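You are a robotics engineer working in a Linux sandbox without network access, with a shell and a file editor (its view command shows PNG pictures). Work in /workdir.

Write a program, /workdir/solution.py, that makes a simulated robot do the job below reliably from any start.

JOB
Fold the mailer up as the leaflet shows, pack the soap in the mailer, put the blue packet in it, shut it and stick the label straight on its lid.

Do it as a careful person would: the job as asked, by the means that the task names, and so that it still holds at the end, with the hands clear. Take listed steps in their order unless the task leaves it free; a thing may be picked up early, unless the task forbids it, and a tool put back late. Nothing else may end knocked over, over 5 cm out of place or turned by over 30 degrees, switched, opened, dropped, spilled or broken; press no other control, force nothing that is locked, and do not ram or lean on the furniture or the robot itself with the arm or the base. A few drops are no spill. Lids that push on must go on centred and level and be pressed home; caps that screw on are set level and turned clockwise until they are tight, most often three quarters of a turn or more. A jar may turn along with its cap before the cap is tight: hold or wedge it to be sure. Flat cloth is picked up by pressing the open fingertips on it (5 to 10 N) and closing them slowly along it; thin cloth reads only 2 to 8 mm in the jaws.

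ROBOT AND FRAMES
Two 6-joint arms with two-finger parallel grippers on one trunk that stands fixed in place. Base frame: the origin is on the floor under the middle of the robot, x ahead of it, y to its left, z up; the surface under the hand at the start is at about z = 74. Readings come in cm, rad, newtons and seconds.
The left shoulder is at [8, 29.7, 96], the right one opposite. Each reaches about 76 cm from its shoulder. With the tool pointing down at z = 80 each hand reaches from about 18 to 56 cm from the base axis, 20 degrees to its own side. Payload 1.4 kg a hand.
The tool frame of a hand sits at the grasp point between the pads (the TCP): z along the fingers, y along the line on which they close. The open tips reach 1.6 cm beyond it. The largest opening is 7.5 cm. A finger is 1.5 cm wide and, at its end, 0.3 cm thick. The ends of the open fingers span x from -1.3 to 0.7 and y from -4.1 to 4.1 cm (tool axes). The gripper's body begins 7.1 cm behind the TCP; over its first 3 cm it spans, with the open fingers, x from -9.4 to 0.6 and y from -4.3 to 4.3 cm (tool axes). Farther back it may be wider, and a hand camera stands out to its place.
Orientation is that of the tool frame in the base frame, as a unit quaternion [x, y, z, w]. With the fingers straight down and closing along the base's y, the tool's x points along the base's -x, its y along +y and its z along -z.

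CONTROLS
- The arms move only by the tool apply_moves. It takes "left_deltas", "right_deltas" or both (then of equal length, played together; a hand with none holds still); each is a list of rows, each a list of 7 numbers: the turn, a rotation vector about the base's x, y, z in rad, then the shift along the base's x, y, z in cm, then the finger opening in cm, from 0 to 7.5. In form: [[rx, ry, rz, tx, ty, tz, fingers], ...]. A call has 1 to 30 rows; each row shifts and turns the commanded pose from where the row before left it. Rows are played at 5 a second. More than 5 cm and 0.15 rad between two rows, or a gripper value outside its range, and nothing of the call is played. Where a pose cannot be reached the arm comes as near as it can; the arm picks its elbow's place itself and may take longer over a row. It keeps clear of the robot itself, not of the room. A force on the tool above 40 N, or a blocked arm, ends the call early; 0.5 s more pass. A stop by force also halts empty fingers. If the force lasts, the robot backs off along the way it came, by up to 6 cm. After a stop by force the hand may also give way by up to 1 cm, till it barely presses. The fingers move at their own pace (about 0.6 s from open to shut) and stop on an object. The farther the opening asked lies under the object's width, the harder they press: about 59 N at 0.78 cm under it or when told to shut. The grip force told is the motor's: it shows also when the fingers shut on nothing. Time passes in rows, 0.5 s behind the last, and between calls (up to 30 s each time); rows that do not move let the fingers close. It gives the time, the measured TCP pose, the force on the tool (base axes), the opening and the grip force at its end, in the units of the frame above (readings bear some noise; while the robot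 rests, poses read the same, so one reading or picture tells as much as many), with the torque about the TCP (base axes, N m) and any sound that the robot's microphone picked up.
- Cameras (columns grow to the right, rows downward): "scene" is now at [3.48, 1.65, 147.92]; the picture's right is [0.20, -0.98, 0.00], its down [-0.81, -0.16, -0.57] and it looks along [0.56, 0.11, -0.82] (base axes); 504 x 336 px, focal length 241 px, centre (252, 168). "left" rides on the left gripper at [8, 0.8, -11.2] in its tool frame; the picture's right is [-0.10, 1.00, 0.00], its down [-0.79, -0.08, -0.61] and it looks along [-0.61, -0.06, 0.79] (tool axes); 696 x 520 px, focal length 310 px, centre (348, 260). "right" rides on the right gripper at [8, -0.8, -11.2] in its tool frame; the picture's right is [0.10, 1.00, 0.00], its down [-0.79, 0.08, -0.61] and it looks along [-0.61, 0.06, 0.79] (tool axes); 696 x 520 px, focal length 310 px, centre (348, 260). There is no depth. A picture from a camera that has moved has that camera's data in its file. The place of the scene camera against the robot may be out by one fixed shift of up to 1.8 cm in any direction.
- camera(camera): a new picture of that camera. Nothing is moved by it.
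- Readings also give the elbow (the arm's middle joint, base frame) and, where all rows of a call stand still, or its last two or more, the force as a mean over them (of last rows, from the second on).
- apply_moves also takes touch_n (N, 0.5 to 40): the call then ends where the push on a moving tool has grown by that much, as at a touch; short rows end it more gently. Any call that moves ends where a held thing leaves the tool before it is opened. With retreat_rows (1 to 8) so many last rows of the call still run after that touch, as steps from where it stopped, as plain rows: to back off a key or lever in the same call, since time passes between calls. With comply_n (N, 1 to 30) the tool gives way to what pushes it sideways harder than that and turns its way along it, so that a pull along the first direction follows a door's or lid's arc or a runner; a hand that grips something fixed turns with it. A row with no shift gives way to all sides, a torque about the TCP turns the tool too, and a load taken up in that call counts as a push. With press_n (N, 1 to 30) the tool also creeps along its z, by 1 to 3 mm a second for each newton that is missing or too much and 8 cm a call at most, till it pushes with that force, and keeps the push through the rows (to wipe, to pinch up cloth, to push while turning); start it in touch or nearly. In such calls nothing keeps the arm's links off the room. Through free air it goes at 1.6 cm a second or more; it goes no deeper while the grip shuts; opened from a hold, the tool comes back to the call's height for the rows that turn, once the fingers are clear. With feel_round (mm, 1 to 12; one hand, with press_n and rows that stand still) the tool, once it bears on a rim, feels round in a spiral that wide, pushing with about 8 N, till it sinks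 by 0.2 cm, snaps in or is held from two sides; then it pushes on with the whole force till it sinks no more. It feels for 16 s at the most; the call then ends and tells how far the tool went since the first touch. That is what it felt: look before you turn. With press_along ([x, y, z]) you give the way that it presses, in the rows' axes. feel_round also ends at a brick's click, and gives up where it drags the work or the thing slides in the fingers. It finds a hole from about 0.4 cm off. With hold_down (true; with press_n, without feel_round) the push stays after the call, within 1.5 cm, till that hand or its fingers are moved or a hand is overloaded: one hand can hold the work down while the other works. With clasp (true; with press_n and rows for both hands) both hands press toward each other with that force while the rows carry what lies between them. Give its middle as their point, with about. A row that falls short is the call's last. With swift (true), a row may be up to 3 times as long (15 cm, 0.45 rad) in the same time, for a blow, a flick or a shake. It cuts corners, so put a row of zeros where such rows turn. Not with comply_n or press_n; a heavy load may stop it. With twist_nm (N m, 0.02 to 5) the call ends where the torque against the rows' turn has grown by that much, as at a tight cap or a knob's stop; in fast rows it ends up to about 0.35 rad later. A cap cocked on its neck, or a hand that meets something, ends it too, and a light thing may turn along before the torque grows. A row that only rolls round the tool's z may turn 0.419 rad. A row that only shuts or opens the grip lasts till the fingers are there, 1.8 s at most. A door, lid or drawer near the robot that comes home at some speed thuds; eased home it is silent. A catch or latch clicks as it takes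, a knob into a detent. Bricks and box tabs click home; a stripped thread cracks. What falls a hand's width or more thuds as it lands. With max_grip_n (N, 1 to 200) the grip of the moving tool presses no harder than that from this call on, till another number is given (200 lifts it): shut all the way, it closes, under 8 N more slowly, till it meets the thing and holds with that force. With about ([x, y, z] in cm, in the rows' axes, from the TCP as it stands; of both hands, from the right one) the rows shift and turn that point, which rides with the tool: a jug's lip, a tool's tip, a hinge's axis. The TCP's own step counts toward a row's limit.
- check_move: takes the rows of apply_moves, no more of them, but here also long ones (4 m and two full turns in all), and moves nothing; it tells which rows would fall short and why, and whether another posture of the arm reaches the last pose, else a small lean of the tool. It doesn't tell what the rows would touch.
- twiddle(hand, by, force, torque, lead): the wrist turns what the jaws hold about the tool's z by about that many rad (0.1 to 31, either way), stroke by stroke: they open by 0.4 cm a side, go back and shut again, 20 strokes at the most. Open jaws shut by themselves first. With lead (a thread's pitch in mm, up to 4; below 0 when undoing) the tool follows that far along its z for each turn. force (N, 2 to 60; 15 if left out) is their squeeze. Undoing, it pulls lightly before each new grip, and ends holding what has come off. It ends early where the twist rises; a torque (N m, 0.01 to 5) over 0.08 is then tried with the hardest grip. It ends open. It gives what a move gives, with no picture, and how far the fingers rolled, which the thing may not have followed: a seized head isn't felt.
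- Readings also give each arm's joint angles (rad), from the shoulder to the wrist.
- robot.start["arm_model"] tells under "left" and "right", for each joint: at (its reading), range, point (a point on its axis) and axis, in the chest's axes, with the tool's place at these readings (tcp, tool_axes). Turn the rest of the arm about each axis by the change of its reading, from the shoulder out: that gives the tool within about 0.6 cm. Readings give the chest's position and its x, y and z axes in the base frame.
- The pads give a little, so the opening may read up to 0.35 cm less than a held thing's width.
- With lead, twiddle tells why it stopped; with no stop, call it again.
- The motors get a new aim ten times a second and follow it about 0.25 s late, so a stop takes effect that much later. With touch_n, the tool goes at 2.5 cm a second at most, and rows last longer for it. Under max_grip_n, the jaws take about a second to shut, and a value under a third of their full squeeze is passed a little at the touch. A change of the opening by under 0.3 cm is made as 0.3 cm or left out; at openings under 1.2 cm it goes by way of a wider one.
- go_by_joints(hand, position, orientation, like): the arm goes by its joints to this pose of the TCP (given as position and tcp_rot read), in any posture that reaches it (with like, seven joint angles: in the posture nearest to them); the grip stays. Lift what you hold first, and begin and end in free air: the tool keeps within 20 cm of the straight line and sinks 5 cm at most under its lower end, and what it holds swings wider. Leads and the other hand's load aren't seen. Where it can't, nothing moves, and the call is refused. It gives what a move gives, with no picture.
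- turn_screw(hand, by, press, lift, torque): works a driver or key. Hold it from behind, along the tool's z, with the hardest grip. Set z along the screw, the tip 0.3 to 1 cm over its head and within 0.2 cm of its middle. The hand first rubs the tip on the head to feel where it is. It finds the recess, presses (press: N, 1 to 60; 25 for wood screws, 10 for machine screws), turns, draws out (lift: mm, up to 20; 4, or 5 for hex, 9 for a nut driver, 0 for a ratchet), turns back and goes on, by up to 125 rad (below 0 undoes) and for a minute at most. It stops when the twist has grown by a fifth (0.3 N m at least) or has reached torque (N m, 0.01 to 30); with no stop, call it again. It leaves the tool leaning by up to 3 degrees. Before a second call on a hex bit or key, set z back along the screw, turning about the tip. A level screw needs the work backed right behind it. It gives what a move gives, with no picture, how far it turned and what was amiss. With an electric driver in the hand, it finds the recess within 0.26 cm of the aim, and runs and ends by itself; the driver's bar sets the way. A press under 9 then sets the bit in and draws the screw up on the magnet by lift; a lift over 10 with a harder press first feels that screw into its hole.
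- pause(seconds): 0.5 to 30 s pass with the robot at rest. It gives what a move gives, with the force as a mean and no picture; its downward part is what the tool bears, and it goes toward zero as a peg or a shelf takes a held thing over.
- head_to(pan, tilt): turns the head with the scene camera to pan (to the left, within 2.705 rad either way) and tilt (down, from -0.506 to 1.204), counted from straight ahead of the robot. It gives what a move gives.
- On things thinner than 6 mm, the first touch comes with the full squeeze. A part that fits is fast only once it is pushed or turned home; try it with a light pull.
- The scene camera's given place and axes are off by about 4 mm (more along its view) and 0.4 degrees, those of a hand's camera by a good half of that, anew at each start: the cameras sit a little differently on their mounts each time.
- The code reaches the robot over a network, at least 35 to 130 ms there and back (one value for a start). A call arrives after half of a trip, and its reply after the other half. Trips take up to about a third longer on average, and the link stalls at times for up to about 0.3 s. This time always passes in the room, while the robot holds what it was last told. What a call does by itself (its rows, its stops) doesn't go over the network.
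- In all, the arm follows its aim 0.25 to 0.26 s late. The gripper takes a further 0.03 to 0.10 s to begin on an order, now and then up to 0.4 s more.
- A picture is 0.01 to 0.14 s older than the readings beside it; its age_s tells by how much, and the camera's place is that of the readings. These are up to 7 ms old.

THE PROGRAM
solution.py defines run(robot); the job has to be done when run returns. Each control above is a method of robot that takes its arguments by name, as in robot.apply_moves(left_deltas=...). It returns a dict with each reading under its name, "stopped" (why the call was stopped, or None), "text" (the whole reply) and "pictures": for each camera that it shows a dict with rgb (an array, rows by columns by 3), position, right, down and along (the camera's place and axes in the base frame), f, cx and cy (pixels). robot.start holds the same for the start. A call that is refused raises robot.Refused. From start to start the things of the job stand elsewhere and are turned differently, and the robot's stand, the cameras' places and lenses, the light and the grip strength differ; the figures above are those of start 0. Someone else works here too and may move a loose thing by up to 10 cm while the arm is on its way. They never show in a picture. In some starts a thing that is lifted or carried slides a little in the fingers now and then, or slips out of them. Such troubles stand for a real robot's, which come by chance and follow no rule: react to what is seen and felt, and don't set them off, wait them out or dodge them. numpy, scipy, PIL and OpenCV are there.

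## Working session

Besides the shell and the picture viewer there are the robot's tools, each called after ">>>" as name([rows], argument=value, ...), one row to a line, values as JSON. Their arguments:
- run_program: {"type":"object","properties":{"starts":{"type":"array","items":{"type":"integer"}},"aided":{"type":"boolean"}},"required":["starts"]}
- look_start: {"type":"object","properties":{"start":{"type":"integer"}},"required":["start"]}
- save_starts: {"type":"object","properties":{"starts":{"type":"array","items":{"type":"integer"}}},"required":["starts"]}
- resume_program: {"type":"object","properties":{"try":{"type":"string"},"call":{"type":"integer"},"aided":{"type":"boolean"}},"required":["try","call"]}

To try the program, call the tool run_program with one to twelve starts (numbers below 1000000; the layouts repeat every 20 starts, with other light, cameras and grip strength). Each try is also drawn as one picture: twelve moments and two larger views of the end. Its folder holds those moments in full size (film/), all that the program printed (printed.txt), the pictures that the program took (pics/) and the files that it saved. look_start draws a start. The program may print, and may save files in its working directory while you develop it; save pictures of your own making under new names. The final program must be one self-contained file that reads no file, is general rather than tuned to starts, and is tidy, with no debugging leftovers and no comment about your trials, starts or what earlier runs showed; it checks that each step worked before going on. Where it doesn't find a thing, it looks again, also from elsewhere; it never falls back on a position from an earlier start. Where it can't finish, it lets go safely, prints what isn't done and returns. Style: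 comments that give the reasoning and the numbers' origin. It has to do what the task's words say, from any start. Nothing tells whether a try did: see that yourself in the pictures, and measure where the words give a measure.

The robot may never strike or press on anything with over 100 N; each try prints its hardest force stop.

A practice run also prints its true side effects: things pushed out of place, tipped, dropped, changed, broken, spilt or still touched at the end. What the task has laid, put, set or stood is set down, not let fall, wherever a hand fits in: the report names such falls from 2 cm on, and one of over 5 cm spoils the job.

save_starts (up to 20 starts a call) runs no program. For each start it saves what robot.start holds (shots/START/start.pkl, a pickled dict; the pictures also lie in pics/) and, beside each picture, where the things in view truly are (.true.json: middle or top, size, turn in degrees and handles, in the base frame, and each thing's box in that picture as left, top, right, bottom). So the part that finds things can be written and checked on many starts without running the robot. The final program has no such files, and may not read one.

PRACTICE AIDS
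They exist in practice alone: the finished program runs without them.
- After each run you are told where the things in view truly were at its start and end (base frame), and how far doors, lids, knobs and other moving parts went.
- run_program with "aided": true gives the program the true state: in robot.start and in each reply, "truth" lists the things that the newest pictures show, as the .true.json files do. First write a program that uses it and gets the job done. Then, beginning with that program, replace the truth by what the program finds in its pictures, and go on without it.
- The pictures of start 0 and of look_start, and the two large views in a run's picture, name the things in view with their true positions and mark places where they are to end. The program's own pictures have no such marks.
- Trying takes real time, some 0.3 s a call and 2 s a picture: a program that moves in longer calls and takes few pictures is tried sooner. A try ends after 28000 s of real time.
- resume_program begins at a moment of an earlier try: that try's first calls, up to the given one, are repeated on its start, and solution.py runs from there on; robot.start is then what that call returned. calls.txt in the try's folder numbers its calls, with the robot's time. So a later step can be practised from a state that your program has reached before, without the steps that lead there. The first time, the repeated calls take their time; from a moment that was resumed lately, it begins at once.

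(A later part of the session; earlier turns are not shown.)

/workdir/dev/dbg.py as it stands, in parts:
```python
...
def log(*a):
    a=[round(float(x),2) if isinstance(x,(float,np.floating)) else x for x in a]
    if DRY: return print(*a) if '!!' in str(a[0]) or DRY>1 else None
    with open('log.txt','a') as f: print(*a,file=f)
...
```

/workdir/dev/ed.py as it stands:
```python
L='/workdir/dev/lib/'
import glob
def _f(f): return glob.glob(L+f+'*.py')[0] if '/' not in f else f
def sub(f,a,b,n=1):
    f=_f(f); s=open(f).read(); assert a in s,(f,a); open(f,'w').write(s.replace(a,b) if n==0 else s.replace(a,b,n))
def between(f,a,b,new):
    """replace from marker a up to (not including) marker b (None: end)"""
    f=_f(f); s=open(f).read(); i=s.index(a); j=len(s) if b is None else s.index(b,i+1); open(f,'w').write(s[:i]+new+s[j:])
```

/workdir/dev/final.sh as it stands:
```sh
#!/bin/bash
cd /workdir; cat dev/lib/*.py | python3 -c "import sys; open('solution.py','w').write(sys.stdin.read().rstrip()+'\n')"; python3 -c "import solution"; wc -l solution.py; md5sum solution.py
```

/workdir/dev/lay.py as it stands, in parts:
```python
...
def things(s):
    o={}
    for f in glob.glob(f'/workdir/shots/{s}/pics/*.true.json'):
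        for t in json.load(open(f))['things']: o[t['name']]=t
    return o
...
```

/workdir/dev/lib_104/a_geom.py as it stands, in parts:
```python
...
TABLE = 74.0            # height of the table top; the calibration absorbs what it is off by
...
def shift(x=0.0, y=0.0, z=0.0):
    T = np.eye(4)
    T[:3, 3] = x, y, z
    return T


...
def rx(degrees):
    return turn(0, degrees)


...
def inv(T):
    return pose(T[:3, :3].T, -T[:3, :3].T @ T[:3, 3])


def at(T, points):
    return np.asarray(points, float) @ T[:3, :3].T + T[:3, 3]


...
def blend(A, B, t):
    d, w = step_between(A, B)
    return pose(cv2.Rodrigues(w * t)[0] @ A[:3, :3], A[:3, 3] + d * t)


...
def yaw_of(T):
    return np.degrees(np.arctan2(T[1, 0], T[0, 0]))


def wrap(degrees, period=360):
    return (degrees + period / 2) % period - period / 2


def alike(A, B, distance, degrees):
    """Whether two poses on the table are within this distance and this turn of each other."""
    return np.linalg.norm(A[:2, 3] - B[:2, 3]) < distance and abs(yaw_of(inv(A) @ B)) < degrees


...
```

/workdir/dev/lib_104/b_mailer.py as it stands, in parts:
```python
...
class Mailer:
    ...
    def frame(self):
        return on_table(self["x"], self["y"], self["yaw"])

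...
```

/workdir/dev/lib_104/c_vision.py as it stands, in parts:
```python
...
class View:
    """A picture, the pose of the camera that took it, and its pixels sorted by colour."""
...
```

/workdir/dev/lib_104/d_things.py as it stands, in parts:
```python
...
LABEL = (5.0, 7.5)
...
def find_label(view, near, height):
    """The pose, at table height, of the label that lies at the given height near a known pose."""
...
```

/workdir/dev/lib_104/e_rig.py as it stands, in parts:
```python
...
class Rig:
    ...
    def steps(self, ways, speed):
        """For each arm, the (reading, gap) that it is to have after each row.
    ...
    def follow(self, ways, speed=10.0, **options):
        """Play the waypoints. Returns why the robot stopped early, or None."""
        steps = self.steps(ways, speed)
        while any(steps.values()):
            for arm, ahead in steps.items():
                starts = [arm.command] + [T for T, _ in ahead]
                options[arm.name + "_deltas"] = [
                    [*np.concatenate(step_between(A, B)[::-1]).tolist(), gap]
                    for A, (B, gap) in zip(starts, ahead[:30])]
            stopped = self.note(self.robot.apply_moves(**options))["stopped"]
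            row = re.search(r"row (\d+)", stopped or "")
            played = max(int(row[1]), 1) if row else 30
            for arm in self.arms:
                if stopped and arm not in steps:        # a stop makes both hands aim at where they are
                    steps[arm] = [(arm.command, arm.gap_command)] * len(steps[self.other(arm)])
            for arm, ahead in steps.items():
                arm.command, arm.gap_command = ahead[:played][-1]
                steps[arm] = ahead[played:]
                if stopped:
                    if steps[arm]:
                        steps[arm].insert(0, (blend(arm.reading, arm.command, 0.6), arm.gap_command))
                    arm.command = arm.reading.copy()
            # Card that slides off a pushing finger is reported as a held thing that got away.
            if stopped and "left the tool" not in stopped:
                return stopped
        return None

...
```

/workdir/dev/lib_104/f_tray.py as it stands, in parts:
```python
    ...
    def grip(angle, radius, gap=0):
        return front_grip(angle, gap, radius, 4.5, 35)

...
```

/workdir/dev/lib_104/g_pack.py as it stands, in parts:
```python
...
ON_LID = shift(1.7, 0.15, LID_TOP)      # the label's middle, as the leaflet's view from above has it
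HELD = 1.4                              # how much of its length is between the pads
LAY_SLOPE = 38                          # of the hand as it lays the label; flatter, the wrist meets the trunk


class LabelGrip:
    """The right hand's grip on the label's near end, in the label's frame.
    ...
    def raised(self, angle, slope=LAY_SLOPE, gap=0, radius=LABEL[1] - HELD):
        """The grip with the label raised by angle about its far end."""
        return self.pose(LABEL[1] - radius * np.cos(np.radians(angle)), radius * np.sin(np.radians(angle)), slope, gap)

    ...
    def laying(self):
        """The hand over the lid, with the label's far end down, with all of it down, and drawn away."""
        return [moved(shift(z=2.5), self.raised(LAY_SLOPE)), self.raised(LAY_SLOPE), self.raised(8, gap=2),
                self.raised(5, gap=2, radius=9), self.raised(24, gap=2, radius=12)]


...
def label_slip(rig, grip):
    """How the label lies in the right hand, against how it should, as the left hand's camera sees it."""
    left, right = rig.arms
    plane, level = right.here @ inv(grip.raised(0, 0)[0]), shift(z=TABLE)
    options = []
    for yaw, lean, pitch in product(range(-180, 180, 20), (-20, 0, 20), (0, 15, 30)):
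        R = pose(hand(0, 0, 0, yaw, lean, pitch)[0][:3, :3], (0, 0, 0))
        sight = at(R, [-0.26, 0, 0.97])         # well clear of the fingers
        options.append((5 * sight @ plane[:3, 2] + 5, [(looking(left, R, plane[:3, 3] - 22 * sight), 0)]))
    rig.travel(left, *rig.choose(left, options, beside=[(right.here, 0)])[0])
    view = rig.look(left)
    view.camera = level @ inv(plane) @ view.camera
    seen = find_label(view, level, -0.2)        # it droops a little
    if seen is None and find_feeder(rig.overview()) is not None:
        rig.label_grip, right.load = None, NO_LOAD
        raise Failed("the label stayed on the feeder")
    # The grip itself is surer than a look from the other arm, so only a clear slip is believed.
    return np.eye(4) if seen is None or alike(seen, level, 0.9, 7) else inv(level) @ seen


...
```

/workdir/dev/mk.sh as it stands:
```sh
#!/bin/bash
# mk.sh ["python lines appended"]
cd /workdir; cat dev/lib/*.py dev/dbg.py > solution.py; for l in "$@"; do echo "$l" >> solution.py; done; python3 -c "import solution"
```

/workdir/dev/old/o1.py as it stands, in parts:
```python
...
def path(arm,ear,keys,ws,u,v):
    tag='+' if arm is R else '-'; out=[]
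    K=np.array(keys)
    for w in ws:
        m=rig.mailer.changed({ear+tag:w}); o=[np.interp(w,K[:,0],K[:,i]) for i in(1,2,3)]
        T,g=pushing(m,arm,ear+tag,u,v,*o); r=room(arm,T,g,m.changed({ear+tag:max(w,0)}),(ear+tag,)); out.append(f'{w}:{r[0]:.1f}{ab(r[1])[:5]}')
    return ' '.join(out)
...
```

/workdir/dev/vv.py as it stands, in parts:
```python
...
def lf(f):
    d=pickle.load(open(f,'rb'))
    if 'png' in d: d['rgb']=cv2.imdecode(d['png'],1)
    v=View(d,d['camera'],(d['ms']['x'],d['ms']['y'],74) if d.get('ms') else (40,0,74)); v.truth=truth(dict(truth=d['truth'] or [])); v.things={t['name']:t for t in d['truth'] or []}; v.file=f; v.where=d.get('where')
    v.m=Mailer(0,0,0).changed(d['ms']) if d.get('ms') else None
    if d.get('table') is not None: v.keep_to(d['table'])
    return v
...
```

```bash
cd /workdir; sed -n 1,140p dev/lib/c_vision.py; grep -n "^def \|^class " dev/lib/c_vision.py dev/lib/d_room.py; grep -n "def find_rectangle" -A28 dev/lib/d_room.py
```

```text
# --------------------------------------------------------------------------- seeing

class Grid:
    """Square cells on a level plane; x runs along the columns and y along the rows."""

    def __init__(self, middle, half, step):
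        self.step = step
        self.origin = np.asarray(middle[:2], float) - half
        self.xy = np.dstack(np.meshgrid(*(np.arange(0, 2 * h, step) for h in half))) + self.origin

    def cells(self, points):
        return ((np.asarray(points)[..., :2] - self.origin) / self.step).astype(np.float32)

    def draw(self, *outlines):
        image = np.zeros(self.xy.shape[:2], np.float32)
        for outline in outlines:
            cv2.fillPoly(image, [np.round(16 * self.cells(outline)).astype(np.int32)], 1.0, shift=4)
        return image


TABLE_MAP = Grid((45, 5), (45, 75), 0.4)


class View:
    """A picture, the pose of the camera that took it, and its pixels sorted by colour."""

    def __init__(self, picture, camera, subject):
        self.rgb = np.asarray(picture["rgb"], np.float32)
        self.camera = camera
        self.f = picture["f"]
        self.pixel = np.linalg.norm(camera[:3, 3] - subject) / self.f       # its size at the subject
        self.centre = np.array([picture["cx"], picture["cy"]]) - 0.5
        soft = cv2.GaussianBlur(self.rgb, (0, 0), 0.7)
        self.warmth = soft[..., 0] - soft[..., 2]
        # Colours are log ratios to green, which takes out shade, counted from those of the teal
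        # table top, which takes out the camera's cast. As (red, blue), card then reads about
        # (0.49, -0.26), greys (0.3, 0), the soap's cream (0.33, -0.1) and the packet (0, 0.7).
        red, green, blue = np.moveaxis(np.log(soft + 3), 2, 0)
        red, blue = red - green, blue - green
        teal = (red < -0.15) & (np.abs(blue + 0.09) < 0.2) & (soft[..., 1] > 35)
        zero = [np.median(c[teal]) for c in (red, green, blue)] if teal.mean() > 0.02 else (-0.28, 4.7, -0.09)
        red, self.light, blue = red - zero[0], green - zero[1], blue - zero[2]
        self.table = (red < 0.14) & (np.abs(blue) < 0.2) & (soft[..., 1] > 14)
        self.card = (0.88 * red - 0.47 * blue > 0.44) & (blue < -0.12) & (red < 0.95)
        self.blue = (blue > 0.3) & (soft[..., 2] > 35)
        plain = ~(self.table | self.card | self.blue) & (red < 0.7)
        self.dark = plain & (self.light < -0.25)
        self.pale = plain & ~self.dark

    @cached_property
    def votes(self):
        """+1 on card and -1 on the table, but nothing on the blurred pixels at their borders."""
        card, table = (cv2.erode(mask.astype(np.float32), np.ones((3, 3))) for mask in (self.card, self.table))
        return card - table

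    def pixels(self, points, camera=None):
        p = at(inv(self.camera if camera is None else camera), points)
        return p[..., :2] / np.maximum(p[..., 2:], 0.1) * self.f + self.centre

    def on_level(self, pixels, z):
        """Where the rays through these pixels meet the level plane at height z."""
        flat = (np.asarray(pixels, float) - self.centre) / self.f
        rays = np.concatenate([flat, np.ones_like(flat[..., :1])], -1) @ self.camera[:3, :3].T
        return self.camera[:3, 3] + rays * (z - self.camera[2, 3]) / np.minimum(rays[..., 2:], -1e-3)

    def top_view(self, image, grid, z):
        """An image of this view, laid onto the grid at height z."""
        uv = self.pixels(np.dstack([grid.xy, np.full(grid.xy.shape[:2], z)])).astype(np.float32)
        return cv2.remap(image.astype(np.float32), uv[..., 0], uv[..., 1], cv2.INTER_LINEAR)

    def within(self, points):
        """The pixels within the points' convex hull."""
        hull = cv2.convexHull(self.pixels(points).clip(-9e3, 9e3).astype(np.int32))
        return cv2.fillConvexPoly(np.zeros(self.card.shape, np.uint8), hull, 1) > 0

    def keep_to(self, outline):
        """Take no notice of what is not over the table: the room's floor has the colour of card."""
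        pixels = np.dstack(np.indices(self.card.shape)[::-1])
        top, high = (cv2.remap(TABLE_MAP.draw(outline), TABLE_MAP.cells(self.on_level(pixels, TABLE + z)),
                               None, cv2.INTER_NEAREST) > 0 for z in (0, 8))
        self.card &= top
        for mask in (self.blue, self.dark, self.pale):
            mask &= top | high

    def cover(self, mailer):
        """The pixels that the mailer would cover if nothing stood before it."""
        cover = np.zeros(self.card.shape, np.uint8)
        for name, T in mailer.placements().items():
            corners = self.pixels(at(T, facing(PANELS[name][2], T, self.camera)))
            cv2.fillPoly(cover, [np.round(16 * corners.clip(-2e3, 2e3)).astype(np.int32)], 1, shift=4)
        return cover


def facing(points, placement, camera):
    """A panel's points, on its face toward the camera: the cut edges are dark and don't show."""
    above = (camera[:3, 3] - placement[:3, 3]) @ placement[:3, 2] > 0
    return np.c_[points[:, :2], np.full(len(points), CARD * above)]


def sample(image, pixels):
    return map_coordinates(image.astype(np.float32), [pixels[..., 1], pixels[..., 0]], order=1, cval=np.nan)


def rectangle(size, grow=0.0):
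    return np.array([[1, 1, 0], [-1, 1, 0], [-1, -1, 0], [1, -1, 0]]) * (np.array([*size[:2], 0]) / 2 + grow)


def match(votes, grid, pattern, yaws):
    """Where a square pattern of +1 and -1, turned about its middle, agrees best with the votes.

    Returns the agreement (1 at best) and (x, y, yaw).
    """
    pattern = pattern / np.where(pattern > 0, 2 * pattern[pattern > 0].sum(), -2 * pattern[pattern < 0].sum())
    half = len(pattern) // 2
    votes = cv2.copyMakeBorder(votes, half, half, half, half, cv2.BORDER_CONSTANT, value=0)
    found = []
    for yaw in yaws:
        turned = cv2.warpAffine(pattern.astype(np.float32),
                                cv2.getRotationMatrix2D((half, half), -float(yaw), 1), pattern.shape)
        _, score, _, cell = cv2.minMaxLoc(cv2.matchTemplate(votes, turned, cv2.TM_CCORR))
        found.append((score, (*(grid.origin + grid.step * np.array(cell)), yaw)))
    return max(found)


def stencil(radius, step):
    """A grid for drawing a pattern, with a cell at its very middle."""
    return Grid((0, 0), [step * np.ceil(radius / step)] * 2, step)


def find_blank(view):
    """Match the flat blank's shape to the card-coloured part of a top view."""
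    votes = view.top_view(1.0 * view.card - view.table, TABLE_MAP, TABLE + CARD)
    shape = stencil(29, TABLE_MAP.step).draw(*(outline for _, _, outline in PANELS.values()))
    band = np.ones((11, 11))            # only 2 cm to either side of the outline count
    score, place = match(votes, TABLE_MAP, 2 * shape - cv2.erode(shape, band) - cv2.dilate(shape, band),
                         range(-180, 180, 3))
    return Mailer(*place) if score > 0.45 else None


def _edge_samples():
dev/lib/c_vision.py:3:class Grid:
dev/lib/c_vision.py:24:class View:
dev/lib/c_vision.py:94:def facing(points, placement, camera):
dev/lib/c_vision.py:100:def sample(image, pixels):
dev/lib/c_vision.py:104:def rectangle(size, grow=0.0):
dev/lib/c_vision.py:108:def match(votes, grid, pattern, yaws):
dev/lib/c_vision.py:125:def stencil(radius, step):
dev/lib/c_vision.py:130:def find_blank(view):
dev/lib/c_vision.py:140:def _edge_samples():
dev/lib/c_vision.py:157:class Outline:
dev/lib/c_vision.py:200:def soften(misses, scale):
dev/lib/c_vision.py:205:def locate_camera(view, mailer, reaches):
dev/lib/c_vision.py:224:def agreement(views, mailer):
dev/lib/c_vision.py:229:def misfit(view, mailer):
dev/lib/c_vision.py:237:def search_mailer(view, mailer):
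dev/lib/c_vision.py:244:def fit_mailer(views, mailer, spreads):
dev/lib/d_room.py:6:def _hand_balls():
dev/lib/d_room.py:26:def arm_balls(arm, T, gap):
dev/lib/d_room.py:34:def _panel_sides():
dev/lib/d_room.py:47:def panel_gaps(mailer, balls):
dev/lib/d_room.py:58:class Block:
dev/lib/d_room.py:77:def ball_gaps(balls, others):
```

```bash
cd /workdir; cat > dev/t_slip.py <<'EOF'
import sys; sys.path.insert(0,'/workdir/dev')
from vv import *
import re
cases=[]
for f in sorted(glob.glob('/workdir/runs/*/log.txt')):
    L=open(f).read().split('\n')
    for i,l in enumerate(L):
        m=re.search(r'FIND label  (\d+)l',l)
        if m and 'label_slip' in L[i-1] and f.split('/')[-2]>='060':
            cases.append(glob.glob(f[:-7]+f'view_{m[1]}_left.pkl')[0])
g=LabelGrip(1,15); level=shift(z=TABLE)
def load(f):
    v=lf(f); plane=v.m.frame@ON_LID@g.laying()[0][0]@inv(g.raised(0,0)[0]); return v,plane,v.camera.copy()
if __name__=='__main__':
  R=[]
  for f in cases:
    v,plane,cam=load(f); row=[]
    t=v.things.get('label'); true=wrap(t['yaw']-v.m['yaw']) if t else np.nan
    for d in (0,3,5,7,9):
        y=HELD-LABEL[1]/2; P=plane@shift(y=y)@rx(-d)@shift(y=-y)
        v.camera=level@inv(P)@cam; s=find_label(v,level,-0.2 if d==0 else 0)
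        row.append([np.nan]*3 if s is None else [s[0,3],s[1,3],yaw_of(s)])
    R.append(np.array(row)-[0,0,true]); print(f.split('/')[-2],f'{true:.1f}',np.array(row)[:,2],row[2][:2]@np.eye(2),at(inv(plane),cam[:3,3]))
  R=np.array(R); print(np.nanmean(R,0),np.nanstd(R,0),np.nanmax(np.abs(R),0),sep='\n')
EOF
python3 dev/t_slip.py
```

```text
060_start40 0.5 [ 3.5  0.  -1.5 -3.  -5. ] [ 0.13 -0.01] [-14.65  -5.52  15.61]
060_start46 1.0 [ 2.5  0.   0.  -2.  -3.5] [-0.41 -0.01] [-10.79 -12.47  14.81]
060_start47 0.4 [ 2.5  0.   0.  -1.5 -2.5] [-0.01 -0.08] [-10.25  -8.91  17.06]
060_start55 0.5 [ 1.5  0.   0.  -2.5 -4.5] [-0.87 -0.01] [-14.05  -5.46  14.67]
060_start57 0.7 [2.5 1.  0.  0.  0. ] [0.19 0.06] [ -4.17 -10.21  18.75]
060_start59 -0.8 [ 2.5  0.  -1.5 -3.5 -5.5] [-0.14 -0.54] [-14.68  -5.89  15.84]
062_start61 -1.2 [ 2.  0.  0. -2. -2.] [ 0.32 -0.08] [-9.2  -8.52 17.12]
062_start62 -0.0 [0. 0. 0. 0. 0.] [-0.27 -0.08] [-3.07 -8.89 19.8 ]
062_start64 -0.9 [ 0.   0.   0.   0.  -1.5] [ 0.59 -0.08] [-2.15 -9.23 19.28]
062_start65 -0.1 [ 2.   0.  -1.  -2.  -3.5] [-0.08 -0.28] [-10.67  -8.96  17.42]
062_start68 1.1 [ 2.5  0.   0.  -1.5 -3. ] [-0.14  0.12] [-10.44  -9.3   17.33]
062_start72 0.7 [ 0.  0.  0.  0. -1.] [-0.01 -0.01] [-3.07 -9.5  19.85]
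062_start73 0.3 [1.5 0.  0.  0.  0. ] [ 0.06 -0.21] [-2.65 -9.01 19.76]
062_start78 1.0 [ 0.  0.  0.  0. -1.] [-0.21 -0.15] [-3.04 -9.28 19.29]
074_start81 -0.6 [ 2.   0.  -1.  -2.5 -3.5] [0.06 0.19] [-10.55  -9.01  16.84]
074_start86 0.7 [ 3.   1.5  0.  -1.5 -3. ] [-0.34  0.06] [-10.49 -12.34  14.57]
074_start87 0.0 [ 2.   0.   0.  -2.5 -3. ] [-0.27  0.06] [-10.41  -8.95  16.91]
074_start89 0.4 [ 2.5  0.   0.  -1.5 -2.5] [-0.14 -0.41] [-10.    -8.78  16.85]
074_start94 1.1 [ 5.   2.   0.  -1.5 -3.5] [-0.21  0.19] [-14.86  -5.33  15.23]
074_start95 -0.3 [ 1.   0.  -2.  -3.5 -5. ] [-1.14 -0.34] [-14.24  -5.64  14.96]
074_start97 1.7 [2.5 1.5 0.  1.  1.5] [-0.01  0.92] [ -3.99 -10.68  18.52]
074_start99 -1.0 [ 3.   0.  -2.  -3.5 -6. ] [-0.08  0.12] [-14.3   -5.92  14.94]
082_start100 1.0 [1.5 0.  0.  0.  0. ] [-0.14  0.19] [-2.61 -9.17 19.66]
082_start101 -1.2 [ 2.   0.  -1.5 -2.  -2.5] [0.39 0.25] [-10.36  -8.63  17.56]
082_start102 0.5 [ 0.  0.  0.  0. -1.] [-0.41 -0.34] [-3.27 -9.26 19.37]
082_start103 -1.0 [ 1.   0.  -1.5 -2.5 -4. ] [-0.01 -0.34] [-10.62  -8.76  17.17]
082_start104 -1.6 [ 2.5  0.  -2.  -4.  -5.5] [0.19 0.19] [-14.75  -5.55  15.55]
082_start105 -1.1 [ 2.5  0.   0.  -2.  -3. ] [-0.01  0.06] [-10.8   -8.67  17.09]
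082_start108 0.4 [ 3.   1.   0.  -1.  -2.5] [ 0.12 -0.21] [-10.51  -8.88  17.21]
082_start110 0.6 [ 0.  0.  0. -1. -1.] [-0.21  0.06] [-2.98 -8.92 19.83]
082_start112 3.4 [ 6.5  3.5  2.   0.  -2.5] [-0.01  0.12] [-14.84  -5.61  14.84]
082_start116 -0.5 [ 2.   0.  -1.5 -3.  -4. ] [-0.01 -0.28] [-11.35 -11.55  14.93]
089_start106 0.0 [ 3.  0.  0. -2. -3.] [-0.41 -0.21] [-11.2  -12.39  14.7 ]
089_start107 -0.5 [ 2.5  0.   0.  -1.5 -2.5] [-0.21 -0.21] [-10.41  -8.79  16.86]
089_start109 0.4 [ 2.   0.  -1.5 -2.5 -3.5] [-0.08 -0.21] [-10.65  -8.92  17.22]
089_start114 0.7 [ 3.5  0.   0.  -3.  -5. ] [-0.41  0.12] [-14.44  -5.43  15.03]
089_start115 1.1 [ 3.  0.  0. -1. -3.] [-0.94 -0.34] [-14.61  -5.68  15.38]
089_start117 -1.5 [ 0.  -2.  -2.5 -3.  -3. ] [ 0.06 -0.48] [ -4.61 -10.    18.81]
089_start118 0.9 [1.5 0.  0.  0.  0. ] [-0.21 -0.08] [-2.69 -9.35 19.42]
089_start119 0.3 [1.5 0.  0.  0.  0. ] [-0.08 -0.28] [-2.77 -9.2  19.7 ]
089_start123 1.4 [ 3.5  1.5  0.   0.  -2. ] [-0.01  0.12] [-10.48  -8.68  17.54]
089_start131 0.2 [ 0.   0.   0.  -2.5 -4. ] [0.19 0.39] [-14.08  -4.03  15.91]
089_start132 0.3 [ 0.   0.   0.  -1.  -1.5] [0.26 0.06] [-3.24 -8.76 20.08]
089_start133 0.5 [ 3.  0.  0.  0. -2.] [0.32 0.65] [-10.81 -12.04  14.77]
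105_start254 0.3 [ 2.5  0.  -1.5 -3.  -5. ] [-0.41  0.06] [-14.71  -5.62  15.49]
105_start256 -0.8 [ 1.5  0.  -2.  -3.5 -4. ] [-0.08 -0.28] [-10.87 -11.62  14.3 ]
105_start259 -0.7 [ 1.   0.  -1.5 -3.5 -4.5] [-0.08 -0.28] [-10.46  -8.91  16.59]
[[-0.11 -0.25  1.81]
 [-0.17 -0.19  0.03]
 [-0.11 -0.04 -0.66]
 [-0.06  0.13 -1.78]
 [-0.01  0.32 -2.88]]
[[0.32 0.26 1.29]
 [0.33 0.26 0.71]
 [0.32 0.27 0.7 ]
 [0.32 0.29 1.06]
 [0.31 0.32 1.63]]
[[1.14 0.68 4.11]
 [1.21 0.72 1.61]
 [1.14 0.92 2.05]
 [1.08 1.19 3.7 ]
 [0.94 1.52 5.92]]
```

```bash
cd /workdir; cat > /tmp/e.py <<'EOF'
import sys; sys.path.insert(0,'/workdir/dev')
from ed import *
sub('g_','''    plane, level = right.here @ inv(grip.raised(0, 0)[0]), shift(z=TABLE)
''','''    held, level = shift(y=HELD - LABEL[1] / 2), shift(z=TABLE)
    plane = right.here @ inv(grip.raised(0, 0)[0]) @ held @ rx(-DROOP) @ inv(held)
''')
sub('g_','''    seen = find_label(view, level, -0.2)        # it droops a little
''','''    seen = find_label(view, level, 0)
''')
sub('g_','''    # The grip itself is surer than a look from the other arm, so only a clear slip is believed.
    return np.eye(4) if seen is None or alike(seen, level, 0.9, 7) else inv(level) @ seen
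''','''    # A look from the other arm is good to about 0.3 cm and 0.8 degrees; a slip has to be three times that.
    return np.eye(4) if seen is None or alike(seen, level, 0.9, 2.4) else inv(level) @ seen
''')
sub('g_','''flatter, the wrist meets the trunk
''','''flatter, the wrist meets the trunk
DROOP = 3.5                             # degrees that the held label hangs under the line of the pads
''')
sub('e_','''                    if steps[arm]:
                        steps[arm].insert(0, (blend(arm.reading, arm.command, 0.6), arm.gap_command))
''','''                    if steps[arm]:      # first make up what the hand was behind
                        steps[arm][:0] = [(blend(arm.reading, arm.command, t), arm.gap_command) for t in (0.6, 1)]
''')
EOF
python3 /tmp/e.py; grep -n "def alike" -A6 dev/lib/a_geom.py; dev/mk.sh
cat > /tmp/t.py <<'EOF'
import sys; sys.path.insert(0,'/workdir/dev')
from t_slip import *
import json
# the failed try's picture, with the calibration of the repeat on the same start
v0,plane,cam=load(glob.glob('/workdir/runs/105_start256/view_539_left.pkl')[0])
for f in ('/workdir/runs/105_start256/pics/570_left','/workdir/runs/104_start256/pics/591_left'):
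    j=json.load(open(f+'.json')); print({k:j[k] for k in j if k in('position','along')})
    d=dict(rgb=cv2.imread(f+'.png')[...,::-1],f=v0.f,cx=v0.centre[0]+.5,cy=v0.centre[1]+.5)
    for dr,h in ((0,-.2),(3.5,0)):
        v=View(d,cam,(40,0,74)); y=HELD-LABEL[1]/2; P=plane@shift(y=y)@rx(-dr)@shift(y=-y); v.camera=level@inv(P)@cam
        s=find_label(v,level,h); print(dr,s[:2,3],yaw_of(s))
EOF
python3 /tmp/t.py
```

```text
99:def alike(A, B, distance, degrees):
100-    """Whether two poses on the table are within this distance and this turn of each other."""
101-    return np.linalg.norm(A[:2, 3] - B[:2, 3]) < distance and abs(yaw_of(inv(A) @ B)) < degrees
102-
103-
104-def as_balls(points):
105-    """Points as balls (x, y, z, radius) of no size."""
{'position': [41.53, 14.89, 103.12], 'along': [-0.0443, -0.807, -0.5888]}
0 [-0.08 -0.61] 1.5000000000000002
3.5 [-0.14 -0.48] 0.0
{'position': [41.58, 14.61, 103.22], 'along': [-0.0474, -0.8034, -0.5936]}
0 [ 0.13 -0.68] -4.5
3.5 [ 0.06 -0.48] -6.5
```

```bash
cd /workdir; dev/final.sh; rm -rf dev/lib_106; cp -r dev/lib dev/lib_106; awk 'length>120' solution.py | wc -l; grep -c "DEBUG\|pickle" solution.py
```

```text
2508 solution.py
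053e435ec2e185600ac5cfed2952f283  solution.py
0
0
```

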